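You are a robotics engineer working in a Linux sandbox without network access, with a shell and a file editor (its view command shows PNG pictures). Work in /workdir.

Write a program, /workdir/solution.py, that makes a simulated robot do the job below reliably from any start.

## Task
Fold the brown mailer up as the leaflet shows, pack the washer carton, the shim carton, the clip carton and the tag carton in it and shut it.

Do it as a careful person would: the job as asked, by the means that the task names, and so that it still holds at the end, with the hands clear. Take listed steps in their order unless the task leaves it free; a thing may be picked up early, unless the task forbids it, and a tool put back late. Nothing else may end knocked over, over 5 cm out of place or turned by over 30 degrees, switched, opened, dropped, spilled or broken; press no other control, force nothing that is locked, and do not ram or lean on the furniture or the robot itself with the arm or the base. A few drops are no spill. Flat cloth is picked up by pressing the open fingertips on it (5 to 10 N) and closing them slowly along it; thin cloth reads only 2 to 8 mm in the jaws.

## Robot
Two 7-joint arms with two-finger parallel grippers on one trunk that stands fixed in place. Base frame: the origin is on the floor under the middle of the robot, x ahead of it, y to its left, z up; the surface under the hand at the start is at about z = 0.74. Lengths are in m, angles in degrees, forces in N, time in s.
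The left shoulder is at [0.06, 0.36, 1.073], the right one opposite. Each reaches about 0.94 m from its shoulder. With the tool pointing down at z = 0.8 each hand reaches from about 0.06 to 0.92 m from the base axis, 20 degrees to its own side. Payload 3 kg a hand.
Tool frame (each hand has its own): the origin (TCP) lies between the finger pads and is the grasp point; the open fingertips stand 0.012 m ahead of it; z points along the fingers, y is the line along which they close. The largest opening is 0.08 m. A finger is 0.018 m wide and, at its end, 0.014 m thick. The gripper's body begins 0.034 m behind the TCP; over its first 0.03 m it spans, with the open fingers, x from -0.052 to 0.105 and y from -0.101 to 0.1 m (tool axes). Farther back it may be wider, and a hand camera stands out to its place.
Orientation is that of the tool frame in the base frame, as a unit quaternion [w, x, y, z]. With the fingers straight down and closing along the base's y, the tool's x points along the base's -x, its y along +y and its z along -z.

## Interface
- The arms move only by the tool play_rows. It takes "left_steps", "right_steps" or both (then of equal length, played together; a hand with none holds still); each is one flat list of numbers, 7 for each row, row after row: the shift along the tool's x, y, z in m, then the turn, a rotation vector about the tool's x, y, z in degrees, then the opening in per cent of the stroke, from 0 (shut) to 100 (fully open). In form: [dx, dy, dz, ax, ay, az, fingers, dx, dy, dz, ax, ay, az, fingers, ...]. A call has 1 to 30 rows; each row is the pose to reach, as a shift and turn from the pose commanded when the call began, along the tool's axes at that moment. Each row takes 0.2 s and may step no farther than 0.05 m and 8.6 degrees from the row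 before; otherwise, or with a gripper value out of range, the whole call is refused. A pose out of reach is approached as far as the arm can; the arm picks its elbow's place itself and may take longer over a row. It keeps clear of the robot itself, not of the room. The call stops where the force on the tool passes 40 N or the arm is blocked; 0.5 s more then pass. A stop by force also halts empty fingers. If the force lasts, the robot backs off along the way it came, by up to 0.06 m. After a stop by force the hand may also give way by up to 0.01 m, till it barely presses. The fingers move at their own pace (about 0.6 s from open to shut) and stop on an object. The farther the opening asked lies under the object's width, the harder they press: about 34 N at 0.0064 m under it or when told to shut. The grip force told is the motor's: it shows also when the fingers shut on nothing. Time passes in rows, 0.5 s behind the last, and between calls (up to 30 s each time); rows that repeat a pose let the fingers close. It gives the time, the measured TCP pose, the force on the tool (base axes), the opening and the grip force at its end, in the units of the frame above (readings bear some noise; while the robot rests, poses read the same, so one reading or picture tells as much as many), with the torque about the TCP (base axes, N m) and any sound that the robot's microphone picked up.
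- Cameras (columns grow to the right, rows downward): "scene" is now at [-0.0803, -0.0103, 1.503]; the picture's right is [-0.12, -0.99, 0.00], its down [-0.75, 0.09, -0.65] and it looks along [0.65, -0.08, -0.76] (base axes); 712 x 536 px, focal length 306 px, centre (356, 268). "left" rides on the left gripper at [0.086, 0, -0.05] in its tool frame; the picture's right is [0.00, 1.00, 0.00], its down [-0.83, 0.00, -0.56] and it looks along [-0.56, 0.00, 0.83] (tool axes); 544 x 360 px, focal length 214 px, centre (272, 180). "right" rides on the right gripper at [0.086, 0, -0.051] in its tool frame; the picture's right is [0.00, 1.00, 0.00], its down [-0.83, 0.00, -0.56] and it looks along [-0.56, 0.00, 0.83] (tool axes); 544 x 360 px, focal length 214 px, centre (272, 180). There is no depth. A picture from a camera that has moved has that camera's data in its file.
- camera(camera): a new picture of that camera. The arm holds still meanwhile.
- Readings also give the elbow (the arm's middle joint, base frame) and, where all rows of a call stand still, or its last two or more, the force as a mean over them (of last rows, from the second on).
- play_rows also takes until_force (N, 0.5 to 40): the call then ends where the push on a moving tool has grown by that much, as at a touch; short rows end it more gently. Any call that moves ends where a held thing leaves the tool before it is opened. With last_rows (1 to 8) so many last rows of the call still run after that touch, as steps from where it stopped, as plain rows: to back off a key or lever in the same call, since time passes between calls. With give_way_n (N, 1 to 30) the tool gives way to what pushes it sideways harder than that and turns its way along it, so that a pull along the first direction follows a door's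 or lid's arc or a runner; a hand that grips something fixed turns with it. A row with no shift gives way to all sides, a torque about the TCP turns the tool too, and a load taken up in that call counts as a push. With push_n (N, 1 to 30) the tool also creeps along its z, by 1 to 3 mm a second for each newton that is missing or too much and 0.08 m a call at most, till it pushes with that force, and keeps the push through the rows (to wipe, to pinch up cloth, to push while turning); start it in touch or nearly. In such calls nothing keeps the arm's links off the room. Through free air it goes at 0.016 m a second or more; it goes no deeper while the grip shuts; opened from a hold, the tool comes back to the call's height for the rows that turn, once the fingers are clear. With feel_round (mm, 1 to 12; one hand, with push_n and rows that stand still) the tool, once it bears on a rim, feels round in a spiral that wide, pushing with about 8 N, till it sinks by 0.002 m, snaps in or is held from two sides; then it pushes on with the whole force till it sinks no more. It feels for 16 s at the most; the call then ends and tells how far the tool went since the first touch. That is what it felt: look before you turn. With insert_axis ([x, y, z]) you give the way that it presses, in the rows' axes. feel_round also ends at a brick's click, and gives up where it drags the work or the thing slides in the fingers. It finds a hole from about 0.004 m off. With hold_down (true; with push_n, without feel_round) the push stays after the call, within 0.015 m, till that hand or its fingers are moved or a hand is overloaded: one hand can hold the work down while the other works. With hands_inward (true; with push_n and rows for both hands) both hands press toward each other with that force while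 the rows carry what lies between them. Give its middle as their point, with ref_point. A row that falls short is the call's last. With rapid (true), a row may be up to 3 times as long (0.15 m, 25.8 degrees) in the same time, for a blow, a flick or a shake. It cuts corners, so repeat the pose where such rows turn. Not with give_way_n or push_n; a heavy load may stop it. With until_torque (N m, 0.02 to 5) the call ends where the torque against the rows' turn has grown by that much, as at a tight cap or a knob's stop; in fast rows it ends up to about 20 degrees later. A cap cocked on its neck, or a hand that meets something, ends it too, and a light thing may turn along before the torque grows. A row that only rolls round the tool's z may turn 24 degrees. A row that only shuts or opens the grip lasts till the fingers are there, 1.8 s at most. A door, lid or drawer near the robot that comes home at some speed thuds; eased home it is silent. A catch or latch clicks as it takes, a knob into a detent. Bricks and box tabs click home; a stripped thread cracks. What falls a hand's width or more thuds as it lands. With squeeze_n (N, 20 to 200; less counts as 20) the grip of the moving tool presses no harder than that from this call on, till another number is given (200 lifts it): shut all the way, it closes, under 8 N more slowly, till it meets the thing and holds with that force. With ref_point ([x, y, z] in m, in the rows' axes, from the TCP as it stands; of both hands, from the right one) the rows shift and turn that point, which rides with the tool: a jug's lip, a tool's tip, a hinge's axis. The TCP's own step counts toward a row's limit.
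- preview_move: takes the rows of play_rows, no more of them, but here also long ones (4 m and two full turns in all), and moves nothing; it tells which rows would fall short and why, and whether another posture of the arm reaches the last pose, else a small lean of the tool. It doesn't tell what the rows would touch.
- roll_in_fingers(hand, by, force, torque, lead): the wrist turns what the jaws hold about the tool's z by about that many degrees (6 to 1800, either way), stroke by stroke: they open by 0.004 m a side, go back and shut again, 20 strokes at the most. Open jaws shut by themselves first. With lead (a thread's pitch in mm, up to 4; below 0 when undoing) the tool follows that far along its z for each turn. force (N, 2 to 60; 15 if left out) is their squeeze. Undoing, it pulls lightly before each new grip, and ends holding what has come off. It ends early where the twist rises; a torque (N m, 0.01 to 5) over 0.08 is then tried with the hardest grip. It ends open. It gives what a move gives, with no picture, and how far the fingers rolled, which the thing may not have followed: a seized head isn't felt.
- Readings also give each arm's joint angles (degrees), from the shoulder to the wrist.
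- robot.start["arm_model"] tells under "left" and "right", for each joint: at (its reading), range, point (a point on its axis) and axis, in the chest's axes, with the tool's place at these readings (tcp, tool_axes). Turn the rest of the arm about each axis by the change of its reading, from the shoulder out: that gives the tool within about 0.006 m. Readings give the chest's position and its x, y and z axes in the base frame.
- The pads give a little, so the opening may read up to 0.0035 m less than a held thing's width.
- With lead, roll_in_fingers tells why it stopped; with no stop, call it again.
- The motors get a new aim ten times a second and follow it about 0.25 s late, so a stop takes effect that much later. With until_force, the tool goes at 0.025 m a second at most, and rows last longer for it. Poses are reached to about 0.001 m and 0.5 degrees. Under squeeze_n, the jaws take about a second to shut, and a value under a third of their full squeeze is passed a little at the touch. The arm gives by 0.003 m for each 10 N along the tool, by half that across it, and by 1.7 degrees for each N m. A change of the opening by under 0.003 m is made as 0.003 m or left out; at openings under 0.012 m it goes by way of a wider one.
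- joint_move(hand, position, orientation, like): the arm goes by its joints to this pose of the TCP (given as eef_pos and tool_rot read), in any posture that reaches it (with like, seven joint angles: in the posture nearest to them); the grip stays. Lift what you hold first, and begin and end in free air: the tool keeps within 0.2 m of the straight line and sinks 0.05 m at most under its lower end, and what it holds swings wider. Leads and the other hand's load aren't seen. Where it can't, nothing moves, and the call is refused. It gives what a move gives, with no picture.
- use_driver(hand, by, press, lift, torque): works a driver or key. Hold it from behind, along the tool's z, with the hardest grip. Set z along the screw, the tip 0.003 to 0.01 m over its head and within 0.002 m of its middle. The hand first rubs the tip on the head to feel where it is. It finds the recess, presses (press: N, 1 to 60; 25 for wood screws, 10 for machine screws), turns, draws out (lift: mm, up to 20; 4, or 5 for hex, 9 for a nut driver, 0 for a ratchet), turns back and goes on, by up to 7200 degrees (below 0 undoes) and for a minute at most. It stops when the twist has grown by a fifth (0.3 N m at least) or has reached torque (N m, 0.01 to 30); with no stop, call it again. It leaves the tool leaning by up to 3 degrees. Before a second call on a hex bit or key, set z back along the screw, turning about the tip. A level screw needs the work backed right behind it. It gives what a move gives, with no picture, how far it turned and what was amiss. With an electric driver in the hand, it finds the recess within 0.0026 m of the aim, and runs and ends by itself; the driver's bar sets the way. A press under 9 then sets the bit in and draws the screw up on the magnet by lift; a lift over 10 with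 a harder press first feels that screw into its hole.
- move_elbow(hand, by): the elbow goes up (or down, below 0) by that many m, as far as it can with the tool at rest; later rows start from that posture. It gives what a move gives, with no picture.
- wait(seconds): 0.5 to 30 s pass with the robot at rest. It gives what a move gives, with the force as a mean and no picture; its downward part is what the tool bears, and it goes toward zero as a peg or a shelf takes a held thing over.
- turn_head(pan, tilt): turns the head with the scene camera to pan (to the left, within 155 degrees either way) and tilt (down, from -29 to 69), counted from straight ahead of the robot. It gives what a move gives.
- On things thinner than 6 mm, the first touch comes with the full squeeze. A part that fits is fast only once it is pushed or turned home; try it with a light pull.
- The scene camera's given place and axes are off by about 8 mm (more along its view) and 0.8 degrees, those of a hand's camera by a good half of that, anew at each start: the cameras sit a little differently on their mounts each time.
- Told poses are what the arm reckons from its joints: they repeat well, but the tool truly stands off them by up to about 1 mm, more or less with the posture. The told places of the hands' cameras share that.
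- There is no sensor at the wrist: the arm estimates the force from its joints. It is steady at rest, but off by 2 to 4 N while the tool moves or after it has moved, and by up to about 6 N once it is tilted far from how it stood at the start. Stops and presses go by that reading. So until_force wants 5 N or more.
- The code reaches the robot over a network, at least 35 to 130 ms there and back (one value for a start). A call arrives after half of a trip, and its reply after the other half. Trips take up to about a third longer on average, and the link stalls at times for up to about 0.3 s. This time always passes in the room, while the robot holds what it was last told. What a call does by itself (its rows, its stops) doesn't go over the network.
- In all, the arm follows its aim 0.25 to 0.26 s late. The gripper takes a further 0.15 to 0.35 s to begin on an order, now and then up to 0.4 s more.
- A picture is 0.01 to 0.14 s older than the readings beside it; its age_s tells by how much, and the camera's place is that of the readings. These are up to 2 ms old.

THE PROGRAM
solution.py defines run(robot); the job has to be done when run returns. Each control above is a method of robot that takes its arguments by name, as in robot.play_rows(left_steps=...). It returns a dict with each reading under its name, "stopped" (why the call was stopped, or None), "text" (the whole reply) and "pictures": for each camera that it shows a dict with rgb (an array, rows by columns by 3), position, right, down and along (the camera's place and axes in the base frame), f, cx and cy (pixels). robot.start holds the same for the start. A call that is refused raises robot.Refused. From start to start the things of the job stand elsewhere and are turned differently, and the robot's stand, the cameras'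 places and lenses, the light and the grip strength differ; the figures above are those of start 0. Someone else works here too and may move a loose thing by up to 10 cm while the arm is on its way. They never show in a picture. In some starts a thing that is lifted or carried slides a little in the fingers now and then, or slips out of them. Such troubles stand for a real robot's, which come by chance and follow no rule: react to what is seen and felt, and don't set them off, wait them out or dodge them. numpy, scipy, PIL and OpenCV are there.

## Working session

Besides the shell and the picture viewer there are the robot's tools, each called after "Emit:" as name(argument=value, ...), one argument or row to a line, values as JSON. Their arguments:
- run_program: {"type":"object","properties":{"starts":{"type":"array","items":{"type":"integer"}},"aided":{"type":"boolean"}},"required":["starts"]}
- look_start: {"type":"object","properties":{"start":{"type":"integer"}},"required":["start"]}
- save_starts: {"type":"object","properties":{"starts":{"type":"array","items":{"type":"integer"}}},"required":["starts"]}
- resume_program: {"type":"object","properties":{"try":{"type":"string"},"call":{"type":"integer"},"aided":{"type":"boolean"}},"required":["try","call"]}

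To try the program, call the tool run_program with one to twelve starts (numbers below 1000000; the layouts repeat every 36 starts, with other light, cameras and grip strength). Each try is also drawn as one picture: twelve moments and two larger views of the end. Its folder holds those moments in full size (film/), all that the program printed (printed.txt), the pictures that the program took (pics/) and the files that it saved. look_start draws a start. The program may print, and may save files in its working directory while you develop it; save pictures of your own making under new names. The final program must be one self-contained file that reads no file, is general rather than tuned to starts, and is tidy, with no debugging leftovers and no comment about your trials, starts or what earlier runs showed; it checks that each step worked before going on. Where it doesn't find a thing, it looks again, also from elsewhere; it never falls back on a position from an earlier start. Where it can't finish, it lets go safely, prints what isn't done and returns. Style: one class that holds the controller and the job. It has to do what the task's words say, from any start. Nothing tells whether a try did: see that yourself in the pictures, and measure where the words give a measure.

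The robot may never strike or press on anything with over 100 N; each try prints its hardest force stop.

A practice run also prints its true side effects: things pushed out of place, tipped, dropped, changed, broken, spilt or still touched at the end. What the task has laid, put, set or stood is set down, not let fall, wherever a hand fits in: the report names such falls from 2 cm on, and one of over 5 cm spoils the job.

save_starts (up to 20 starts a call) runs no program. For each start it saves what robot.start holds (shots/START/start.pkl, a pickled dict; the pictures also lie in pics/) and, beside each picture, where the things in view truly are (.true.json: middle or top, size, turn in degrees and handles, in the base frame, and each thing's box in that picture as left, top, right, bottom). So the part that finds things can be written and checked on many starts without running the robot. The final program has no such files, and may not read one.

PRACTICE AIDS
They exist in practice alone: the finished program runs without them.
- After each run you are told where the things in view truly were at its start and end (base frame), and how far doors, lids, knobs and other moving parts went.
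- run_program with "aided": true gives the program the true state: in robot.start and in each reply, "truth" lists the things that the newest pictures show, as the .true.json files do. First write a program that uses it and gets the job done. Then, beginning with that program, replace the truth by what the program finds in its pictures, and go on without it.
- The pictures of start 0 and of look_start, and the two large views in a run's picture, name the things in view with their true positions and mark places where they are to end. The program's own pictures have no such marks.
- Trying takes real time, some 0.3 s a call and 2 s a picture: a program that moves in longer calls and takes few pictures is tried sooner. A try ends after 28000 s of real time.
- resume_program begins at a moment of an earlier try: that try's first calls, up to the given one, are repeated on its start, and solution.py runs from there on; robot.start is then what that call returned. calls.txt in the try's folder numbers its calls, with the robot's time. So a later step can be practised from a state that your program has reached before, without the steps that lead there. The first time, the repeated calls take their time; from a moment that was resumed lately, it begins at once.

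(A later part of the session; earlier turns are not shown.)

Emit:
run_program(
  starts=[157,158,159,160,161,162,163,164,165,166],
)

```text
start 157: the program ran to its end; ended at 842 s after 445 calls; force stops 0; side effects: none; picture: runs/096_start157/film.png
truly, at the start (base frame, m): brown mailer middle [0.533, -0.037, 0.741], turned -78.0 degrees; washer carton middle [0.523, 0.298, 0.749], turned -55.0 degrees; brown mailer inside top [0.537, -0.036, 0.743], turned -78.0 degrees; shim carton middle [0.706, 0.22, 0.749], turned -35.0 degrees; clip carton middle [0.406, -0.254, 0.749], turned 30.0 degrees; tag carton middle [0.653, -0.326, 0.749], turned 48.0 degrees; brown mailer left inner wall middle [0.493, 0.158, 0.741], turned to 0.0 degrees (shut 90.0, open 0.0); brown mailer left wall top middle [0.5, 0.125, 0.741], turned to 0.0 degrees (shut 90.0, open 0.0); brown mailer left outer wall middle [0.507, 0.09, 0.741], turned to -0.0 degrees (shut 90.0, open 0.0); brown mailer left back ear middle [0.596, 0.1, 0.741], turned to 0.0 degrees (shut 90.0, open 0.0); brown mailer left front ear middle [0.421, 0.064, 0.741], turned to -0.0 degrees (shut 90.0, open 0.0); brown mailer left lid wing middle [0.687, 0.108, 0.741], turned to 0.0 degrees (shut 90.0, open 0.0); brown mailer right inner wall middle [0.574, -0.232, 0.741], turned to 0.0 degrees (shut 90.0, open 0.0); brown mailer right front ear middle [0.471, -0.174, 0.741], turned to -0.0 degrees (shut 90.0, open 0.0); brown mailer right wall top middle [0.567, -0.198, 0.741], turned to 0.0 degrees (shut 90.0, open 0.0); brown mailer back wall middle [0.622, -0.019, 0.741], turned to -0.0 degrees (shut 90.0, open 0.0)
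truly, at the end (base frame, m): knurled nut middle [0.488, -0.415, 0.749], turned -90.0 degrees; thick washer middle [0.488, -0.485, 0.744], turned -90.0 degrees; clamp strap middle [0.563, -0.45, 0.746], turned -90.0 degrees; brown mailer right wall top middle [0.45, -0.11, 0.805], turned to 88.7 degrees (shut 90.0, open 0.0); tee bolt middle [0.648, -0.485, 0.776], turned -90.0 degrees; heel block middle [0.648, -0.42, 0.75], turned -90.0 degrees; die holder middle [0.443, -0.66, 0.749], turned -90.0 degrees; brown mailer right outer wall middle [0.45, -0.114, 0.773], turned to 89.6 degrees (shut 90.0, open 0.0); brown mailer left wall top middle [0.444, 0.08, 0.805], turned to 87.6 degrees (shut 90.0, open 0.0); brown mailer right inner wall middle [0.45, -0.107, 0.774], turned to 90.6 degrees (shut 90.0, open 0.0); brown mailer right lid wing middle [0.451, -0.099, 0.78], turned to 96.8 degrees (shut 90.0, open 0.0); brown mailer left outer wall middle [0.443, 0.083, 0.773], turned to 89.6 degrees (shut 90.0, open 0.0); brown mailer left inner wall middle [0.444, 0.076, 0.774], turned to 91.7 degrees (shut 90.0, open 0.0); brown mailer left lid wing middle [0.446, 0.068, 0.78], turned to 99.3 degrees (shut 90.0, open 0.0); slotted bolster middle [0.589, -0.66, 0.76], turned -90.0 degrees
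truly, parts that move: brown mailer left inner wall turns from 90 (shut) to 0 (open) degrees: 0 at the start, 0 to 112 on the way, 91.7 at the end; brown mailer left wall top turns from 90 (shut) to 0 (open) degrees: 0 at the start, 0 to 99.1 on the way, 87.6 at the end; brown mailer left outer wall turns from 90 (shut) to 0 (open) degrees: -0 at the start, -0.8 to 90.4 on the way, 89.6 at the end; brown mailer left back ear turns from 90 (shut) to 0 (open) degrees: 0 at the start, -37.2 to 154.8 on the way, 89.5 at the end; brown mailer left front ear turns from 90 (shut) to 0 (open) degrees: -0 at the start, -0 to 152.8 on the way, 89.5 at the end; brown mailer left lid wing turns from 90 (shut) to 0 (open) degrees: 0 at the start, 0 to 171 on the way, 99.3 at the end; brown mailer right inner wall turns from 90 (shut) to 0 (open) degrees: 0 at the start, 0 to 110.3 on the way, 90.6 at the end; brown mailer right front ear turns from 90 (shut) to 0 (open) degrees: -0 at the start, -0 to 154.3 on the way, 89.5 at the end
The mailer is packed and shut.

start 158: the program ran to its end; ended at 943 s after 490 calls; force stops 0; side effects: none; picture: runs/096_start158/film.png
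truly, at the start (base frame, m): brown mailer middle [0.547, -0.051, 0.741], turned -100.0 degrees; washer carton middle [0.508, 0.28, 0.749], turned 44.0 degrees; brown mailer inside top [0.551, -0.052, 0.743], turned -100.0 degrees; shim carton middle [0.696, 0.218, 0.749], turned 118.0 degrees; clip carton middle [0.552, -0.331, 0.749], turned 167.0 degrees; tag carton middle [0.441, -0.325, 0.749], turned -82.0 degrees; brown mailer right inner wall middle [0.513, -0.248, 0.741], turned to 0.0 degrees (shut 90.0, open 0.0); brown mailer right wall top middle [0.519, -0.214, 0.741], turned to 0.0 degrees (shut 90.0, open 0.0); knurled nut middle [0.538, -0.415, 0.749], turned -90.0 degrees; brown mailer right outer wall middle [0.525, -0.179, 0.741], turned to -0.0 degrees (shut 90.0, open 0.0); brown mailer right back ear middle [0.614, -0.186, 0.741], turned to 0.0 degrees (shut 90.0, open 0.0); clamp strap middle [0.613, -0.45, 0.746], turned -90.0 degrees; brown mailer right front ear middle [0.438, -0.156, 0.741], turned to -0.0 degrees (shut 90.0, open 0.0); thick washer middle [0.538, -0.485, 0.744], turned -90.0 degrees; brown mailer left inner wall middle [0.58, 0.145, 0.741], turned to 0.0 degrees (shut 90.0, open 0.0); heel block middle [0.698, -0.42, 0.75], turned -90.0 degrees
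truly, at the end (base frame, m): knurled nut middle [0.538, -0.415, 0.749], turned -90.0 degrees; thick washer middle [0.538, -0.485, 0.744], turned -90.0 degrees; clamp strap middle [0.613, -0.45, 0.746], turned -90.0 degrees; brown mailer right wall top middle [0.498, -0.099, 0.805], turned to 88.9 degrees (shut 90.0, open 0.0); brown mailer left wall top middle [0.5, 0.092, 0.805], turned to 86.9 degrees (shut 90.0, open 0.0); die holder middle [0.493, -0.66, 0.749], turned -90.0 degrees; brown mailer right outer wall middle [0.498, -0.102, 0.773], turned to 89.6 degrees (shut 90.0, open 0.0); brown mailer right inner wall middle [0.498, -0.095, 0.774], turned to 90.5 degrees (shut 90.0, open 0.0); brown mailer left outer wall middle [0.5, 0.095, 0.773], turned to 89.6 degrees (shut 90.0, open 0.0); brown mailer right lid wing middle [0.5, -0.086, 0.78], turned to 100.1 degrees (shut 90.0, open 0.0); brown mailer left inner wall middle [0.5, 0.088, 0.774], turned to 92.4 degrees (shut 90.0, open 0.0); brown mailer left lid wing middle [0.501, 0.08, 0.78], turned to 98.8 degrees (shut 90.0, open 0.0); tee bolt middle [0.698, -0.485, 0.776], turned -90.0 degrees; heel block middle [0.698, -0.42, 0.75], turned -90.0 degrees
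truly, parts that move: brown mailer right inner wall turns from 90 (shut) to 0 (open) degrees: 0 at the start, 0 to 113.2 on the way, 90.5 at the end; brown mailer right wall top turns from 90 (shut) to 0 (open) degrees: 0 at the start, 0 to 99 on the way, 88.9 at the end; brown mailer right outer wall turns from 90 (shut) to 0 (open) degrees: -0 at the start, -0 to 90.4 on the way, 89.6 at the end; brown mailer right back ear turns from 90 (shut) to 0 (open) degrees: 0 at the start, -64.8 to 152.6 on the way, 89.5 at the end; brown mailer right front ear turns from 90 (shut) to 0 (open) degrees: -0 at the start, -0 to 152.3 on the way, 89.5 at the end; brown mailer left inner wall turns from 90 (shut) to 0 (open) degrees: 0 at the start, 0 to 118.9 on the way, 92.4 at the end; brown mailer right lid wing turns from 90 (shut) to 0 (open) degrees: 0 at the start, -8.2 to 169.4 on the way, 100.1 at the end; brown mailer front wall turns from 90 (shut) to 0 (open) degrees: 0 at the start, 0 to 124 on the way, 89.7 at the end
The mailer is packed and shut.

start 159: the program ran to its end; ended at 932 s after 500 calls; force stops 0; side effects: none; picture: runs/096_start159/film.png
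truly, at the start (base frame, m): brown mailer middle [0.469, -0.012, 0.741], turned -88.0 degrees; washer carton middle [0.535, 0.313, 0.749], turned -96.0 degrees; brown mailer inside top [0.473, -0.012, 0.743], turned -88.0 degrees; shim carton middle [0.631, 0.207, 0.749], turned 78.0 degrees; clip carton middle [0.517, -0.325, 0.749], turned 48.0 degrees; tag carton middle [0.422, -0.324, 0.749], turned -59.0 degrees; brown mailer left lid wing middle [0.644, 0.105, 0.741], turned to 0.0 degrees (shut 90.0, open 0.0); brown mailer left back ear middle [0.553, 0.112, 0.741], turned to 0.0 degrees (shut 90.0, open 0.0); brown mailer left inner wall middle [0.461, 0.187, 0.741], turned to 0.0 degrees (shut 90.0, open 0.0); brown mailer left wall top middle [0.462, 0.152, 0.741], turned to 0.0 degrees (shut 90.0, open 0.0); brown mailer lid middle [0.648, -0.005, 0.741], turned to -0.0 degrees (shut 90.0, open 0.0); brown mailer left outer wall middle [0.463, 0.118, 0.741], turned to -0.0 degrees (shut 90.0, open 0.0); brown mailer tuck flap middle [0.733, -0.002, 0.741], turned to -0.0 degrees (shut 90.0, open 0.0); brown mailer back wall middle [0.559, -0.009, 0.741], turned to -0.0 degrees (shut 90.0, open 0.0); brown mailer right inner wall middle [0.476, -0.211, 0.741], turned to 0.0 degrees (shut 90.0, open 0.0); brown mailer right wall top middle [0.475, -0.177, 0.741], turned to 0.0 degrees (shut 90.0, open 0.0)
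truly, at the end (base frame, m): knurled nut middle [0.488, -0.415, 0.749], turned -90.0 degrees; thick washer middle [0.488, -0.485, 0.744], turned -90.0 degrees; clamp strap middle [0.563, -0.45, 0.746], turned -90.0 degrees; brown mailer right wall top middle [0.443, -0.096, 0.805], turned to 86.6 degrees (shut 90.0, open 0.0); brown mailer left wall top middle [0.443, 0.094, 0.805], turned to 87.8 degrees (shut 90.0, open 0.0); tee bolt middle [0.648, -0.485, 0.776], turned -90.0 degrees; heel block middle [0.648, -0.42, 0.75], turned -90.0 degrees; die holder middle [0.443, -0.66, 0.749], turned -90.0 degrees; brown mailer right outer wall middle [0.443, -0.1, 0.773], turned to 89.6 degrees (shut 90.0, open 0.0); brown mailer left outer wall middle [0.443, 0.097, 0.773], turned to 89.6 degrees (shut 90.0, open 0.0); brown mailer right inner wall middle [0.443, -0.093, 0.774], turned to 92.7 degrees (shut 90.0, open 0.0); brown mailer right lid wing middle [0.445, -0.085, 0.78], turned to 98.5 degrees (shut 90.0, open 0.0); brown mailer left inner wall middle [0.443, 0.09, 0.774], turned to 91.5 degrees (shut 90.0, open 0.0); brown mailer left lid wing middle [0.444, 0.082, 0.78], turned to 99.9 degrees (shut 90.0, open 0.0); slotted bolster middle [0.589, -0.66, 0.76], turned -90.0 degrees
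truly, parts that move: brown mailer left lid wing turns from 90 (shut) to 0 (open) degrees: 0 at the start, 0 to 169.6 on the way, 99.9 at the end; brown mailer left back ear turns from 90 (shut) to 0 (open) degrees: 0 at the start, -37.6 to 154.4 on the way, 89.5 at the end; brown mailer left inner wall turns from 90 (shut) to 0 (open) degrees: 0 at the start, 0 to 119.2 on the way, 91.5 at the end; brown mailer left wall top turns from 90 (shut) to 0 (open) degrees: 0 at the start, 0 to 99.3 on the way, 87.8 at the end; brown mailer lid turns from 90 (shut) to 0 (open) degrees: -0 at the start, -73.8 to 91.5 on the way, 91.5 at the end; brown mailer left outer wall turns from 90 (shut) to 0 (open) degrees: -0 at the start, -0 to 90.4 on the way, 89.6 at the end; brown mailer tuck flap turns from 90 (shut) to 0 (open) degrees: -0 at the start, -0 to 112.9 on the way, 88.1 at the end; brown mailer back wall turns from 90 (shut) to 0 (open) degrees: -0 at the start, -3.8 to 106.5 on the way, 89.7 at the end
The mailer is packed and shut.

start 160: the program ran to its end; ended at 934 s after 509 calls; force stops 0; side effects: none; picture: runs/096_start160/film.png
truly, at the start (base frame, m): brown mailer middle [0.655, -0.078, 0.741], turned -151.0 degrees; washer carton middle [0.874, 0.176, 0.749], turned 67.0 degrees; brown mailer inside top [0.657, -0.081, 0.743], turned -151.0 degrees; shim carton middle [0.648, 0.186, 0.749], turned -143.0 degrees; clip carton middle [0.51, -0.336, 0.749], turned 11.0 degrees; tag carton middle [0.656, -0.395, 0.749], turned -57.0 degrees; brown mailer right back ear middle [0.593, -0.215, 0.741], turned to 0.0 degrees (shut 90.0, open 0.0); brown mailer right lid wing middle [0.647, -0.289, 0.741], turned to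 0.0 degrees (shut 90.0, open 0.0); brown mailer right inner wall middle [0.482, -0.175, 0.741], turned to 0.0 degrees (shut 90.0, open 0.0); knurled nut middle [0.588, -0.465, 0.749], turned -90.0 degrees; brown mailer right wall top middle [0.512, -0.158, 0.741], turned to -0.0 degrees (shut 90.0, open 0.0); brown mailer right outer wall middle [0.542, -0.141, 0.741], turned to -0.0 degrees (shut 90.0, open 0.0); thick washer middle [0.588, -0.535, 0.744], turned -90.0 degrees; clamp strap middle [0.663, -0.5, 0.746], turned -90.0 degrees; brown mailer lid middle [0.743, -0.234, 0.741], turned to -0.0 degrees (shut 90.0, open 0.0); brown mailer back wall middle [0.7, -0.157, 0.741], turned to -0.0 degrees (shut 90.0, open 0.0)
truly, at the end (base frame, m): knurled nut middle [0.588, -0.465, 0.749], turned -90.0 degrees; thick washer middle [0.588, -0.535, 0.744], turned -90.0 degrees; brown mailer right wall top middle [0.558, -0.147, 0.805], turned to 89.5 degrees (shut 90.0, open 0.0); brown mailer right outer wall middle [0.558, -0.151, 0.773], turned to 89.6 degrees (shut 90.0, open 0.0); brown mailer right inner wall middle [0.558, -0.143, 0.774], turned to 89.8 degrees (shut 90.0, open 0.0); brown mailer right lid wing middle [0.559, -0.135, 0.78], turned to 100.2 degrees (shut 90.0, open 0.0); clamp strap middle [0.663, -0.5, 0.746], turned -90.0 degrees
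truly, parts that move: brown mailer right back ear turns from 90 (shut) to 0 (open) degrees: 0 at the start, -64.1 to 154.2 on the way, 89.5 at the end; brown mailer right lid wing turns from 90 (shut) to 0 (open) degrees: 0 at the start, -12.9 to 169.2 on the way, 100.2 at the end; brown mailer right inner wall turns from 90 (shut) to 0 (open) degrees: 0 at the start, 0 to 111.5 on the way, 89.8 at the end; brown mailer right wall top turns from 90 (shut) to 0 (open) degrees: -0 at the start, -0.2 to 98.9 on the way, 89.5 at the end; brown mailer right outer wall turns from 90 (shut) to 0 (open) degrees: -0 at the start, -0.4 to 90.4 on the way, 89.6 at the end; brown mailer lid turns from 90 (shut) to 0 (open) degrees: -0 at the start, -72.3 to 91.5 on the way, 91.5 at the end; brown mailer back wall turns from 90 (shut) to 0 (open) degrees: -0 at the start, -0.6 to 117.9 on the way, 89.9 at the end; brown mailer right front ear turns from 90 (shut) to 0 (open) degrees: -0 at the start, -0 to 156 on the way, 89.5 at the end
The mailer is packed and shut.

start 161: the program ran to its end; ended at 928 s after 488 calls; force stops 0; side effects: none; picture: runs/096_start161/film.png
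truly, at the start (base frame, m): brown mailer middle [0.555, -0.046, 0.741], turned -110.0 degrees; washer carton middle [0.809, 0.234, 0.749], turned 55.0 degrees; brown mailer inside top [0.559, -0.047, 0.743], turned -110.0 degrees; shim carton middle [0.684, 0.191, 0.749], turned -43.0 degrees; clip carton middle [0.456, -0.331, 0.749], turned 47.0 degrees; tag carton middle [0.706, -0.304, 0.749], turned 150.0 degrees; brown mailer left front ear middle [0.512, 0.098, 0.741], turned to -0.0 degrees (shut 90.0, open 0.0); brown mailer left inner wall middle [0.623, 0.142, 0.741], turned to 0.0 degrees (shut 90.0, open 0.0); brown mailer left wall top middle [0.611, 0.109, 0.741], turned to 0.0 degrees (shut 90.0, open 0.0); brown mailer left outer wall middle [0.599, 0.077, 0.741], turned to -0.0 degrees (shut 90.0, open 0.0); brown mailer right inner wall middle [0.488, -0.233, 0.741], turned to 0.0 degrees (shut 90.0, open 0.0); brown mailer right wall top middle [0.499, -0.201, 0.741], turned to 0.0 degrees (shut 90.0, open 0.0); brown mailer right back ear middle [0.598, -0.19, 0.741], turned to 0.0 degrees (shut 90.0, open 0.0); brown mailer right outer wall middle [0.511, -0.168, 0.741], turned to -0.0 degrees (shut 90.0, open 0.0); knurled nut middle [0.538, -0.415, 0.749], turned -90.0 degrees; brown mailer right lid wing middle [0.687, -0.211, 0.741], turned to 0.0 degrees (shut 90.0, open 0.0)
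truly, at the end (base frame, m): knurled nut middle [0.538, -0.415, 0.749], turned -90.0 degrees; thick washer middle [0.538, -0.485, 0.744], turned -90.0 degrees; clamp strap middle [0.613, -0.45, 0.746], turned -90.0 degrees; brown mailer right wall top middle [0.498, -0.097, 0.805], turned to 89.8 degrees (shut 90.0, open 0.0); brown mailer left wall top middle [0.498, 0.093, 0.805], turned to 86.9 degrees (shut 90.0, open 0.0); die holder middle [0.493, -0.66, 0.749], turned -90.0 degrees; brown mailer right outer wall middle [0.498, -0.1, 0.773], turned to 89.6 degrees (shut 90.0, open 0.0); brown mailer left outer wall middle [0.498, 0.097, 0.773], turned to 89.6 degrees (shut 90.0, open 0.0); brown mailer right inner wall middle [0.498, -0.093, 0.774], turned to 89.6 degrees (shut 90.0, open 0.0); brown mailer right lid wing middle [0.499, -0.084, 0.78], turned to 100.6 degrees (shut 90.0, open 0.0); brown mailer left lid wing middle [0.5, 0.081, 0.78], turned to 99.7 degrees (shut 90.0, open 0.0); tee bolt middle [0.698, -0.485, 0.776], turned -90.0 degrees; heel block middle [0.698, -0.42, 0.75], turned -90.0 degrees
truly, parts that move: brown mailer left front ear turns from 90 (shut) to 0 (open) degrees: -0 at the start, -0 to 151.7 on the way, 89.5 at the end; brown mailer left inner wall turns from 90 (shut) to 0 (open) degrees: 0 at the start, 0 to 110.7 on the way, 92.4 at the end; brown mailer left wall top turns from 90 (shut) to 0 (open) degrees: 0 at the start, 0 to 99.3 on the way, 86.9 at the end; brown mailer left outer wall turns from 90 (shut) to 0 (open) degrees: -0 at the start, -1 to 90.4 on the way, 89.6 at the end; brown mailer right inner wall turns from 90 (shut) to 0 (open) degrees: 0 at the start, 0 to 111.8 on the way, 89.6 at the end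; brown mailer right wall top turns from 90 (shut) to 0 (open) degrees: 0 at the start, 0 to 98.9 on the way, 89.8 at the end; brown mailer right back ear turns from 90 (shut) to 0 (open) degrees: 0 at the start, -63.6 to 156.1 on the way, 89.5 at the end; brown mailer right outer wall turns from 90 (shut) to 0 (open) degrees: -0 at the start, -0 to 90.4 on the way, 89.6 at the end
The mailer is packed and shut.

start 162: the program ran to its end; ended at 780 s after 425 calls; force stops 0; side effects: none; picture: runs/096_start162/film.png
truly, at the start (base frame, m): brown mailer middle [0.508, -0.02, 0.741], turned -128.0 degrees; washer carton middle [0.421, 0.275, 0.749], turned -171.0 degrees; brown mailer inside top [0.511, -0.022, 0.743], turned -128.0 degrees; shim carton middle [0.672, 0.256, 0.749], turned -83.0 degrees; clip carton middle [0.662, -0.336, 0.749], turned -166.0 degrees; tag carton middle [0.509, -0.289, 0.749], turned -56.0 degrees; brown mailer left inner wall middle [0.629, 0.138, 0.741], turned to 0.0 degrees (shut 90.0, open 0.0); brown mailer left wall top middle [0.608, 0.111, 0.741], turned to 0.0 degrees (shut 90.0, open 0.0); brown mailer left front ear middle [0.511, 0.131, 0.741], turned to -0.0 degrees (shut 90.0, open 0.0); brown mailer right lid wing middle [0.583, -0.217, 0.741], turned to 0.0 degrees (shut 90.0, open 0.0); brown mailer left outer wall middle [0.587, 0.083, 0.741], turned to -0.0 degrees (shut 90.0, open 0.0); heel block middle [0.648, -0.47, 0.75], turned -90.0 degrees; brown mailer right back ear middle [0.505, -0.17, 0.741], turned to 0.0 degrees (shut 90.0, open 0.0); knurled nut middle [0.488, -0.465, 0.749], turned -90.0 degrees; brown mailer tuck flap middle [0.718, -0.181, 0.741], turned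 to -0.0 degrees (shut 90.0, open 0.0); brown mailer lid middle [0.65, -0.129, 0.741], turned to -0.0 degrees (shut 90.0, open 0.0)
truly, at the end (base frame, m): knurled nut middle [0.488, -0.465, 0.749], turned -90.0 degrees; thick washer middle [0.488, -0.535, 0.744], turned -90.0 degrees; brown mailer right wall top middle [0.451, -0.14, 0.805], turned to 88.0 degrees (shut 90.0, open 0.0); clamp strap middle [0.563, -0.5, 0.746], turned -90.0 degrees; brown mailer right outer wall middle [0.451, -0.143, 0.773], turned to 89.6 degrees (shut 90.0, open 0.0); brown mailer right inner wall middle [0.451, -0.136, 0.774], turned to 91.4 degrees (shut 90.0, open 0.0); brown mailer right lid wing middle [0.452, -0.128, 0.78], turned to 99.1 degrees (shut 90.0, open 0.0); heel block middle [0.648, -0.47, 0.75], turned -90.0 degrees; tee bolt middle [0.648, -0.535, 0.776], turned -90.0 degrees; brown mailer left wall top middle [0.449, 0.051, 0.805], turned to 87.8 degrees (shut 90.0, open 0.0); die holder middle [0.443, -0.71, 0.749], turned -90.0 degrees; brown mailer lid middle [0.451, -0.045, 0.803], turned to 91.5 degrees (shut 90.0, open 0.0); brown mailer left outer wall middle [0.449, 0.054, 0.773], turned to 89.6 degrees (shut 90.0, open 0.0)
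truly, parts that move: brown mailer left inner wall turns from 90 (shut) to 0 (open) degrees: 0 at the start, 0 to 118.3 on the way, 91.5 at the end; brown mailer left wall top turns from 90 (shut) to 0 (open) degrees: 0 at the start, 0 to 99.3 on the way, 87.8 at the end; brown mailer left front ear turns from 90 (shut) to 0 (open) degrees: -0 at the start, -0 to 152.7 on the way, 89.5 at the end; brown mailer right lid wing turns from 90 (shut) to 0 (open) degrees: 0 at the start, -13.4 to 167.7 on the way, 99.1 at the end; brown mailer left outer wall turns from 90 (shut) to 0 (open) degrees: -0 at the start, -0 to 90.4 on the way, 89.6 at the end; brown mailer right back ear turns from 90 (shut) to 0 (open) degrees: 0 at the start, -64.1 to 154 on the way, 89.5 at the end; brown mailer tuck flap turns from 90 (shut) to 0 (open) degrees: -0 at the start, -2.1 to 113.3 on the way, 88.1 at the end; brown mailer lid turns from 90 (shut) to 0 (open) degrees: -0 at the start, -72.1 to 91.5 on the way, 91.5 at the end
The mailer is packed and shut.

start 163: the program ran to its end; ended at 929 s after 508 calls; force stops 1, the hardest at 40 N; side effects: none; picture: runs/096_start163/film.png
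truly, at the start (base frame, m): brown mailer middle [0.512, -0.021, 0.741], turned -74.0 degrees; washer carton middle [0.397, 0.273, 0.749], turned 117.0 degrees; brown mailer inside top [0.516, -0.019, 0.743], turned -74.0 degrees; shim carton middle [0.501, 0.356, 0.749], turned -126.0 degrees; clip carton middle [0.638, -0.276, 0.749], turned -126.0 degrees; tag carton middle [0.749, -0.17, 0.749], turned 164.0 degrees; brown mailer left inner wall middle [0.456, 0.171, 0.741], turned to 0.0 degrees (shut 90.0, open 0.0); brown mailer left wall top middle [0.466, 0.138, 0.741], turned to 0.0 degrees (shut 90.0, open 0.0); brown mailer left outer wall middle [0.475, 0.104, 0.741], turned to -0.0 degrees (shut 90.0, open 0.0); brown mailer left back ear middle [0.563, 0.121, 0.741], turned to 0.0 degrees (shut 90.0, open 0.0); brown mailer right inner wall middle [0.568, -0.212, 0.741], turned to 0.0 degrees (shut 90.0, open 0.0); brown mailer left front ear middle [0.392, 0.071, 0.741], turned to -0.0 degrees (shut 90.0, open 0.0); brown mailer right wall top middle [0.558, -0.179, 0.741], turned to 0.0 degrees (shut 90.0, open 0.0); heel block middle [0.648, -0.37, 0.75], turned -90.0 degrees; brown mailer left lid wing middle [0.654, 0.136, 0.741], turned to 0.0 degrees (shut 90.0, open 0.0); knurled nut middle [0.488, -0.365, 0.749], turned -90.0 degrees
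truly, at the end (base frame, m): knurled nut middle [0.488, -0.365, 0.749], turned -90.0 degrees; thick washer middle [0.488, -0.435, 0.744], turned -90.0 degrees; clamp strap middle [0.563, -0.4, 0.746], turned -90.0 degrees; brown mailer left wall top middle [0.449, 0.129, 0.805], turned to 87.2 degrees (shut 90.0, open 0.0); die holder middle [0.443, -0.61, 0.749], turned -90.0 degrees; brown mailer left outer wall middle [0.449, 0.133, 0.773], turned to 89.6 degrees (shut 90.0, open 0.0); tee bolt middle [0.648, -0.435, 0.776], turned -90.0 degrees; brown mailer left inner wall middle [0.449, 0.126, 0.774], turned to 92.1 degrees (shut 90.0, open 0.0); brown mailer left lid wing middle [0.451, 0.118, 0.78], turned to 99.4 degrees (shut 90.0, open 0.0); heel block middle [0.648, -0.37, 0.75], turned -90.0 degrees; slotted bolster middle [0.589, -0.61, 0.76], turned -90.0 degrees; brown mailer right wall top middle [0.457, -0.061, 0.805], turned to 88.3 degrees (shut 90.0, open 0.0); brown mailer right outer wall middle [0.457, -0.064, 0.773], turned to 89.6 degrees (shut 90.0, open 0.0); brown mailer lid middle [0.455, 0.034, 0.803], turned to 91.5 degrees (shut 90.0, open 0.0); brown mailer right inner wall middle [0.457, -0.057, 0.774], turned to 91.0 degrees (shut 90.0, open 0.0)
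truly, parts that move: brown mailer left inner wall turns from 90 (shut) to 0 (open) degrees: 0 at the start, 0 to 119.3 on the way, 92.1 at the end; brown mailer left wall top turns from 90 (shut) to 0 (open) degrees: 0 at the start, 0 to 99.2 on the way, 87.2 at the end; brown mailer left outer wall turns from 90 (shut) to 0 (open) degrees: -0 at the start, -0.5 to 90.4 on the way, 89.6 at the end; brown mailer left back ear turns from 90 (shut) to 0 (open) degrees: 0 at the start, -35.1 to 156 on the way, 89.5 at the end; brown mailer right inner wall turns from 90 (shut) to 0 (open) degrees: 0 at the start, 0 to 114.9 on the way, 91 at the end; brown mailer left front ear turns from 90 (shut) to 0 (open) degrees: -0 at the start, -0 to 149.1 on the way, 89.6 at the end; brown mailer right wall top turns from 90 (shut) to 0 (open) degrees: 0 at the start, 0 to 98.1 on the way, 88.3 at the end; brown mailer left lid wing turns from 90 (shut) to 0 (open) degrees: 0 at the start, 0 to 169.1 on the way, 99.4 at the end
Setback: stopped in row 2 (left hand): the force on the tool passed its limit at 40 N (the readings are from after the stop); the commanded pose is now the measured one
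The mailer is packed and shut.

start 164: the program ran to its end; ended at 929 s after 491 calls; force stops 0; side effects: none; picture: runs/096_start164/film.png
truly, at the start (base frame, m): brown mailer middle [0.592, 0.135, 0.741], turned -94.0 degrees; washer carton middle [0.625, 0.399, 0.749], turned -121.0 degrees; brown mailer inside top [0.596, 0.135, 0.743], turned -94.0 degrees; shim carton middle [0.724, 0.417, 0.749], turned -135.0 degrees; clip carton middle [0.568, -0.197, 0.749], turned 154.0 degrees; tag carton middle [0.724, -0.084, 0.749], turned -172.0 degrees; brown mailer left inner wall middle [0.606, 0.334, 0.741], turned to 0.0 degrees (shut 90.0, open 0.0); brown mailer left wall top middle [0.603, 0.3, 0.741], turned to 0.0 degrees (shut 90.0, open 0.0); brown mailer left front ear middle [0.512, 0.262, 0.741], turned to -0.0 degrees (shut 90.0, open 0.0); brown mailer left outer wall middle [0.601, 0.265, 0.741], turned to -0.0 degrees (shut 90.0, open 0.0); brown mailer left back ear middle [0.69, 0.25, 0.741], turned to 0.0 degrees (shut 90.0, open 0.0); brown mailer right inner wall middle [0.579, -0.064, 0.741], turned to 0.0 degrees (shut 90.0, open 0.0); brown mailer right wall top middle [0.581, -0.029, 0.741], turned to 0.0 degrees (shut 90.0, open 0.0); brown mailer right outer wall middle [0.584, 0.005, 0.741], turned to -0.0 degrees (shut 90.0, open 0.0); brown mailer right front ear middle [0.495, 0.02, 0.741], turned to -0.0 degrees (shut 90.0, open 0.0); brown mailer front wall middle [0.502, 0.141, 0.741], turned to 0.0 degrees (shut 90.0, open 0.0)
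truly, at the end (base frame, m): thick washer middle [0.538, -0.385, 0.744], turned -90.0 degrees; knurled nut middle [0.538, -0.315, 0.749], turned -90.0 degrees; brown mailer left wall top middle [0.501, 0.183, 0.805], turned to 88.0 degrees (shut 90.0, open 0.0); die holder middle [0.493, -0.56, 0.749], turned -90.0 degrees; brown mailer left outer wall middle [0.501, 0.186, 0.773], turned to 89.6 degrees (shut 90.0, open 0.0); brown mailer left inner wall middle [0.501, 0.179, 0.774], turned to 91.4 degrees (shut 90.0, open 0.0); brown mailer left lid wing middle [0.502, 0.17, 0.78], turned to 100.3 degrees (shut 90.0, open 0.0); clamp strap middle [0.613, -0.35, 0.746], turned -90.0 degrees; brown mailer lid middle [0.502, 0.088, 0.803], turned to 91.5 degrees (shut 90.0, open 0.0); brown mailer front wall middle [0.441, 0.088, 0.773], turned to 90.1 degrees (shut 90.0, open 0.0); slotted bolster middle [0.639, -0.56, 0.76], turned -90.0 degrees; tee bolt middle [0.698, -0.385, 0.776], turned -90.0 degrees; heel block middle [0.698, -0.32, 0.75], turned -90.0 degrees
truly, parts that move: brown mailer left inner wall turns from 90 (shut) to 0 (open) degrees: 0 at the start, 0 to 118.9 on the way, 91.4 at the end; brown mailer left wall top turns from 90 (shut) to 0 (open) degrees: 0 at the start, 0 to 99.2 on the way, 88 at the end; brown mailer left front ear turns from 90 (shut) to 0 (open) degrees: -0 at the start, -0 to 155.4 on the way, 89.5 at the end; brown mailer left outer wall turns from 90 (shut) to 0 (open) degrees: -0 at the start, -0.8 to 90.4 on the way, 89.6 at the end; brown mailer left back ear turns from 90 (shut) to 0 (open) degrees: 0 at the start, -34.8 to 155.8 on the way, 89.5 at the end; brown mailer right inner wall turns from 90 (shut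) to 0 (open) degrees: 0 at the start, 0 to 114.7 on the way, 91.5 at the end; brown mailer right wall top turns from 90 (shut) to 0 (open) degrees: 0 at the start, 0 to 99.3 on the way, 87.9 at the end; brown mailer right outer wall turns from 90 (shut) to 0 (open) degrees: -0 at the start, -0 to 90.4 on the way, 89.6 at the end
The mailer is packed and shut.

start 165: the program ran to its end; ended at 957 s after 511 calls; force stops 1, the hardest at 40 N; side effects: none; picture: runs/096_start165/film.png
truly, at the start (base frame, m): brown mailer middle [0.56, -0.156, 0.741], turned -89.0 degrees; washer carton middle [0.611, 0.206, 0.749], turned -136.0 degrees; brown mailer inside top [0.564, -0.155, 0.743], turned -89.0 degrees; shim carton middle [0.459, 0.178, 0.749], turned -55.0 degrees; clip carton middle [0.423, -0.363, 0.749], turned 102.0 degrees; tag carton middle [0.765, -0.331, 0.749], turned -2.0 degrees; brown mailer right front ear middle [0.474, -0.279, 0.741], turned to -0.0 degrees (shut 90.0, open 0.0); brown mailer right wall top middle [0.564, -0.32, 0.741], turned to 0.0 degrees (shut 90.0, open 0.0); brown mailer right inner wall middle [0.565, -0.355, 0.741], turned to 0.0 degrees (shut 90.0, open 0.0); brown mailer right outer wall middle [0.563, -0.285, 0.741], turned to -0.0 degrees (shut 90.0, open 0.0); brown mailer front wall middle [0.469, -0.158, 0.741], turned to 0.0 degrees (shut 90.0, open 0.0); knurled nut middle [0.538, -0.515, 0.749], turned -90.0 degrees; brown mailer right back ear middle [0.652, -0.274, 0.741], turned to 0.0 degrees (shut 90.0, open 0.0); thick washer middle [0.538, -0.585, 0.744], turned -90.0 degrees; brown mailer back wall middle [0.65, -0.153, 0.741], turned to -0.0 degrees (shut 90.0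, open 0.0); clamp strap middle [0.613, -0.55, 0.746], turned -90.0 degrees
truly, at the end (base frame, m): brown mailer right wall top middle [0.491, -0.171, 0.805], turned to 87.6 degrees (shut 90.0, open 0.0); knurled nut middle [0.538, -0.515, 0.749], turned -90.0 degrees; brown mailer right outer wall middle [0.491, -0.174, 0.773], turned to 89.6 degrees (shut 90.0, open 0.0); brown mailer right inner wall middle [0.491, -0.167, 0.774], turned to 91.8 degrees (shut 90.0, open 0.0); brown mailer right lid wing middle [0.492, -0.159, 0.78], turned to 100.0 degrees (shut 90.0, open 0.0); thick washer middle [0.538, -0.585, 0.744], turned -90.0 degrees; clamp strap middle [0.613, -0.55, 0.746], turned -90.0 degrees; brown mailer lid middle [0.493, -0.076, 0.803], turned to 91.5 degrees (shut 90.0, open 0.0); brown mailer front wall middle [0.433, -0.075, 0.773], turned to 90.0 degrees (shut 90.0, open 0.0); brown mailer tuck flap middle [0.436, -0.075, 0.773], turned to 88.1 degrees (shut 90.0, open 0.0)
truly, parts that move: brown mailer right front ear turns from 90 (shut) to 0 (open) degrees: -0 at the start, -0 to 153.6 on the way, 89.5 at the end; brown mailer right wall top turns from 90 (shut) to 0 (open) degrees: 0 at the start, -0.1 to 99.1 on the way, 87.6 at the end; brown mailer right inner wall turns from 90 (shut) to 0 (open) degrees: 0 at the start, -0.1 to 116.4 on the way, 91.8 at the end; brown mailer right outer wall turns from 90 (shut) to 0 (open) degrees: -0 at the start, -0 to 90.4 on the way, 89.6 at the end; brown mailer front wall turns from 90 (shut) to 0 (open) degrees: 0 at the start, 0 to 125.8 on the way, 90 at the end; brown mailer right back ear turns from 90 (shut) to 0 (open) degrees: 0 at the start, -69.2 to 156.2 on the way, 89.5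 at the end; brown mailer back wall turns from 90 (shut) to 0 (open) degrees: -0 at the start, -0.9 to 105.3 on the way, 90.1 at the end; brown mailer left front ear turns from 90 (shut) to 0 (open) degrees: -0 at the start, -0 to 152.8 on the way, 89.5 at the end
Setback: joint_move was refused: it found no way there; nothing moved
Setback: stopped in row 3 (left hand): the force on the tool passed its limit at 40 N (the readings are from after the stop); the commanded pose is now the measured one
The mailer is packed and shut.

start 166: the program ran to its end; ended at 882 s after 468 calls; force stops 0; side effects: none; picture: runs/096_start166/film.png
truly, at the start (base frame, m): brown mailer middle [0.476, -0.001, 0.741], turned -99.0 degrees; washer carton middle [0.725, 0.264, 0.749], turned -31.0 degrees; brown mailer inside top [0.48, -0.001, 0.743], turned -99.0 degrees; shim carton middle [0.632, 0.195, 0.749], turned 31.0 degrees; clip carton middle [0.534, -0.273, 0.749], turned 146.0 degrees; tag carton middle [0.721, -0.279, 0.749], turned -20.0 degrees; brown mailer right inner wall middle [0.446, -0.198, 0.741], turned to 0.0 degrees (shut 90.0, open 0.0); knurled nut middle [0.488, -0.415, 0.749], turned -90.0 degrees; brown mailer right wall top middle [0.451, -0.164, 0.741], turned to 0.0 degrees (shut 90.0, open 0.0); brown mailer right back ear middle [0.546, -0.134, 0.741], turned to 0.0 degrees (shut 90.0, open 0.0); brown mailer right outer wall middle [0.456, -0.129, 0.741], turned to -0.0 degrees (shut 90.0, open 0.0); clamp strap middle [0.563, -0.45, 0.746], turned -90.0 degrees; heel block middle [0.648, -0.42, 0.75], turned -90.0 degrees; brown mailer right lid wing middle [0.637, -0.137, 0.741], turned to 0.0 degrees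 (shut 90.0, open 0.0); thick washer middle [0.488, -0.485, 0.744], turned -90.0 degrees; tee bolt middle [0.648, -0.485, 0.776], turned -90.0 degrees
truly, at the end (base frame, m): knurled nut middle [0.488, -0.415, 0.749], turned -90.0 degrees; thick washer middle [0.488, -0.485, 0.744], turned -90.0 degrees; clamp strap middle [0.563, -0.45, 0.746], turned -90.0 degrees; brown mailer left wall top middle [0.446, 0.1, 0.805], turned to 87.3 degrees (shut 90.0, open 0.0); brown mailer right wall top middle [0.454, -0.091, 0.805], turned to 88.0 degrees (shut 90.0, open 0.0); tee bolt middle [0.648, -0.485, 0.776], turned -90.0 degrees; heel block middle [0.648, -0.42, 0.75], turned -90.0 degrees; die holder middle [0.443, -0.66, 0.749], turned -90.0 degrees; brown mailer left outer wall middle [0.445, 0.103, 0.773], turned to 89.6 degrees (shut 90.0, open 0.0); brown mailer left lid wing middle [0.448, 0.088, 0.78], turned to 99.6 degrees (shut 90.0, open 0.0); brown mailer right outer wall middle [0.454, -0.094, 0.773], turned to 89.6 degrees (shut 90.0, open 0.0); brown mailer right inner wall middle [0.454, -0.087, 0.774], turned to 91.4 degrees (shut 90.0, open 0.0); brown mailer right lid wing middle [0.455, -0.078, 0.78], turned to 99.4 degrees (shut 90.0, open 0.0); slotted bolster middle [0.589, -0.66, 0.76], turned -90.0 degrees
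truly, parts that move: brown mailer right inner wall turns from 90 (shut) to 0 (open) degrees: 0 at the start, 0 to 110.9 on the way, 91.4 at the end; brown mailer right wall top turns from 90 (shut) to 0 (open) degrees: 0 at the start, 0 to 99.2 on the way, 88 at the end; brown mailer right back ear turns from 90 (shut) to 0 (open) degrees: 0 at the start, -65.7 to 156.3 on the way, 89.5 at the end; brown mailer right outer wall turns from 90 (shut) to 0 (open) degrees: -0 at the start, -0 to 90.4 on the way, 89.6 at the end; brown mailer right lid wing turns from 90 (shut) to 0 (open) degrees: 0 at the start, -10.4 to 170.7 on the way, 99.4 at the end; brown mailer left inner wall turns from 90 (shut) to 0 (open) degrees: 0 at the start, 0 to 112.6 on the way, 92.1 at the end; brown mailer left wall top turns from 90 (shut) to 0 (open) degrees: 0 at the start, 0 to 99.3 on the way, 87.3 at the end; brown mailer front wall turns from 90 (shut) to 0 (open) degrees: 0 at the start, 0 to 123.9 on the way, 90 at the end
The mailer is packed and shut.
```

```bash
cd /workdir; ls runs/096_start163 runs/096_start163/film | head -40; for s in 163 165; do echo == $s; cat runs/096_start$s/printed.txt; grep -n -i -E "stop|refus" runs/096_start$s/calls.txt | cut -c1-260 | head -20; done; head -5 runs/096_start163/calls.txt | cut -c1-300
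```

```text
runs/096_start163:
calls.txt
film
film.png
pics
printed.txt
solution.py

runs/096_start163/film:
00_0s.png
01_48s.png
02_95s.png
03_151s.png
04_239s.png
05_371s.png
06_523s.png
07_593s.png
08_690s.png
09_747s.png
10_841s.png
11_929s.png
== 163
Setback: stopped in row 2 (left hand): the force on the tool passed its limit at 40 N (the readings are from after the stop); the commanded pose is now the measured one
The mailer is packed and shut.
== 165
Setback: joint_move was refused: it found no way there; nothing moved
Setback: stopped in row 3 (left hand): the force on the tool passed its limit at 40 N (the readings are from after the stop); the commanded pose is now the measured one
The mailer is packed and shut.
1 1.5 s joint_move
2 3.3 s joint_move
3 4.4 s turn_head
4 4.4 s camera
5 6.8 s play_rows
```

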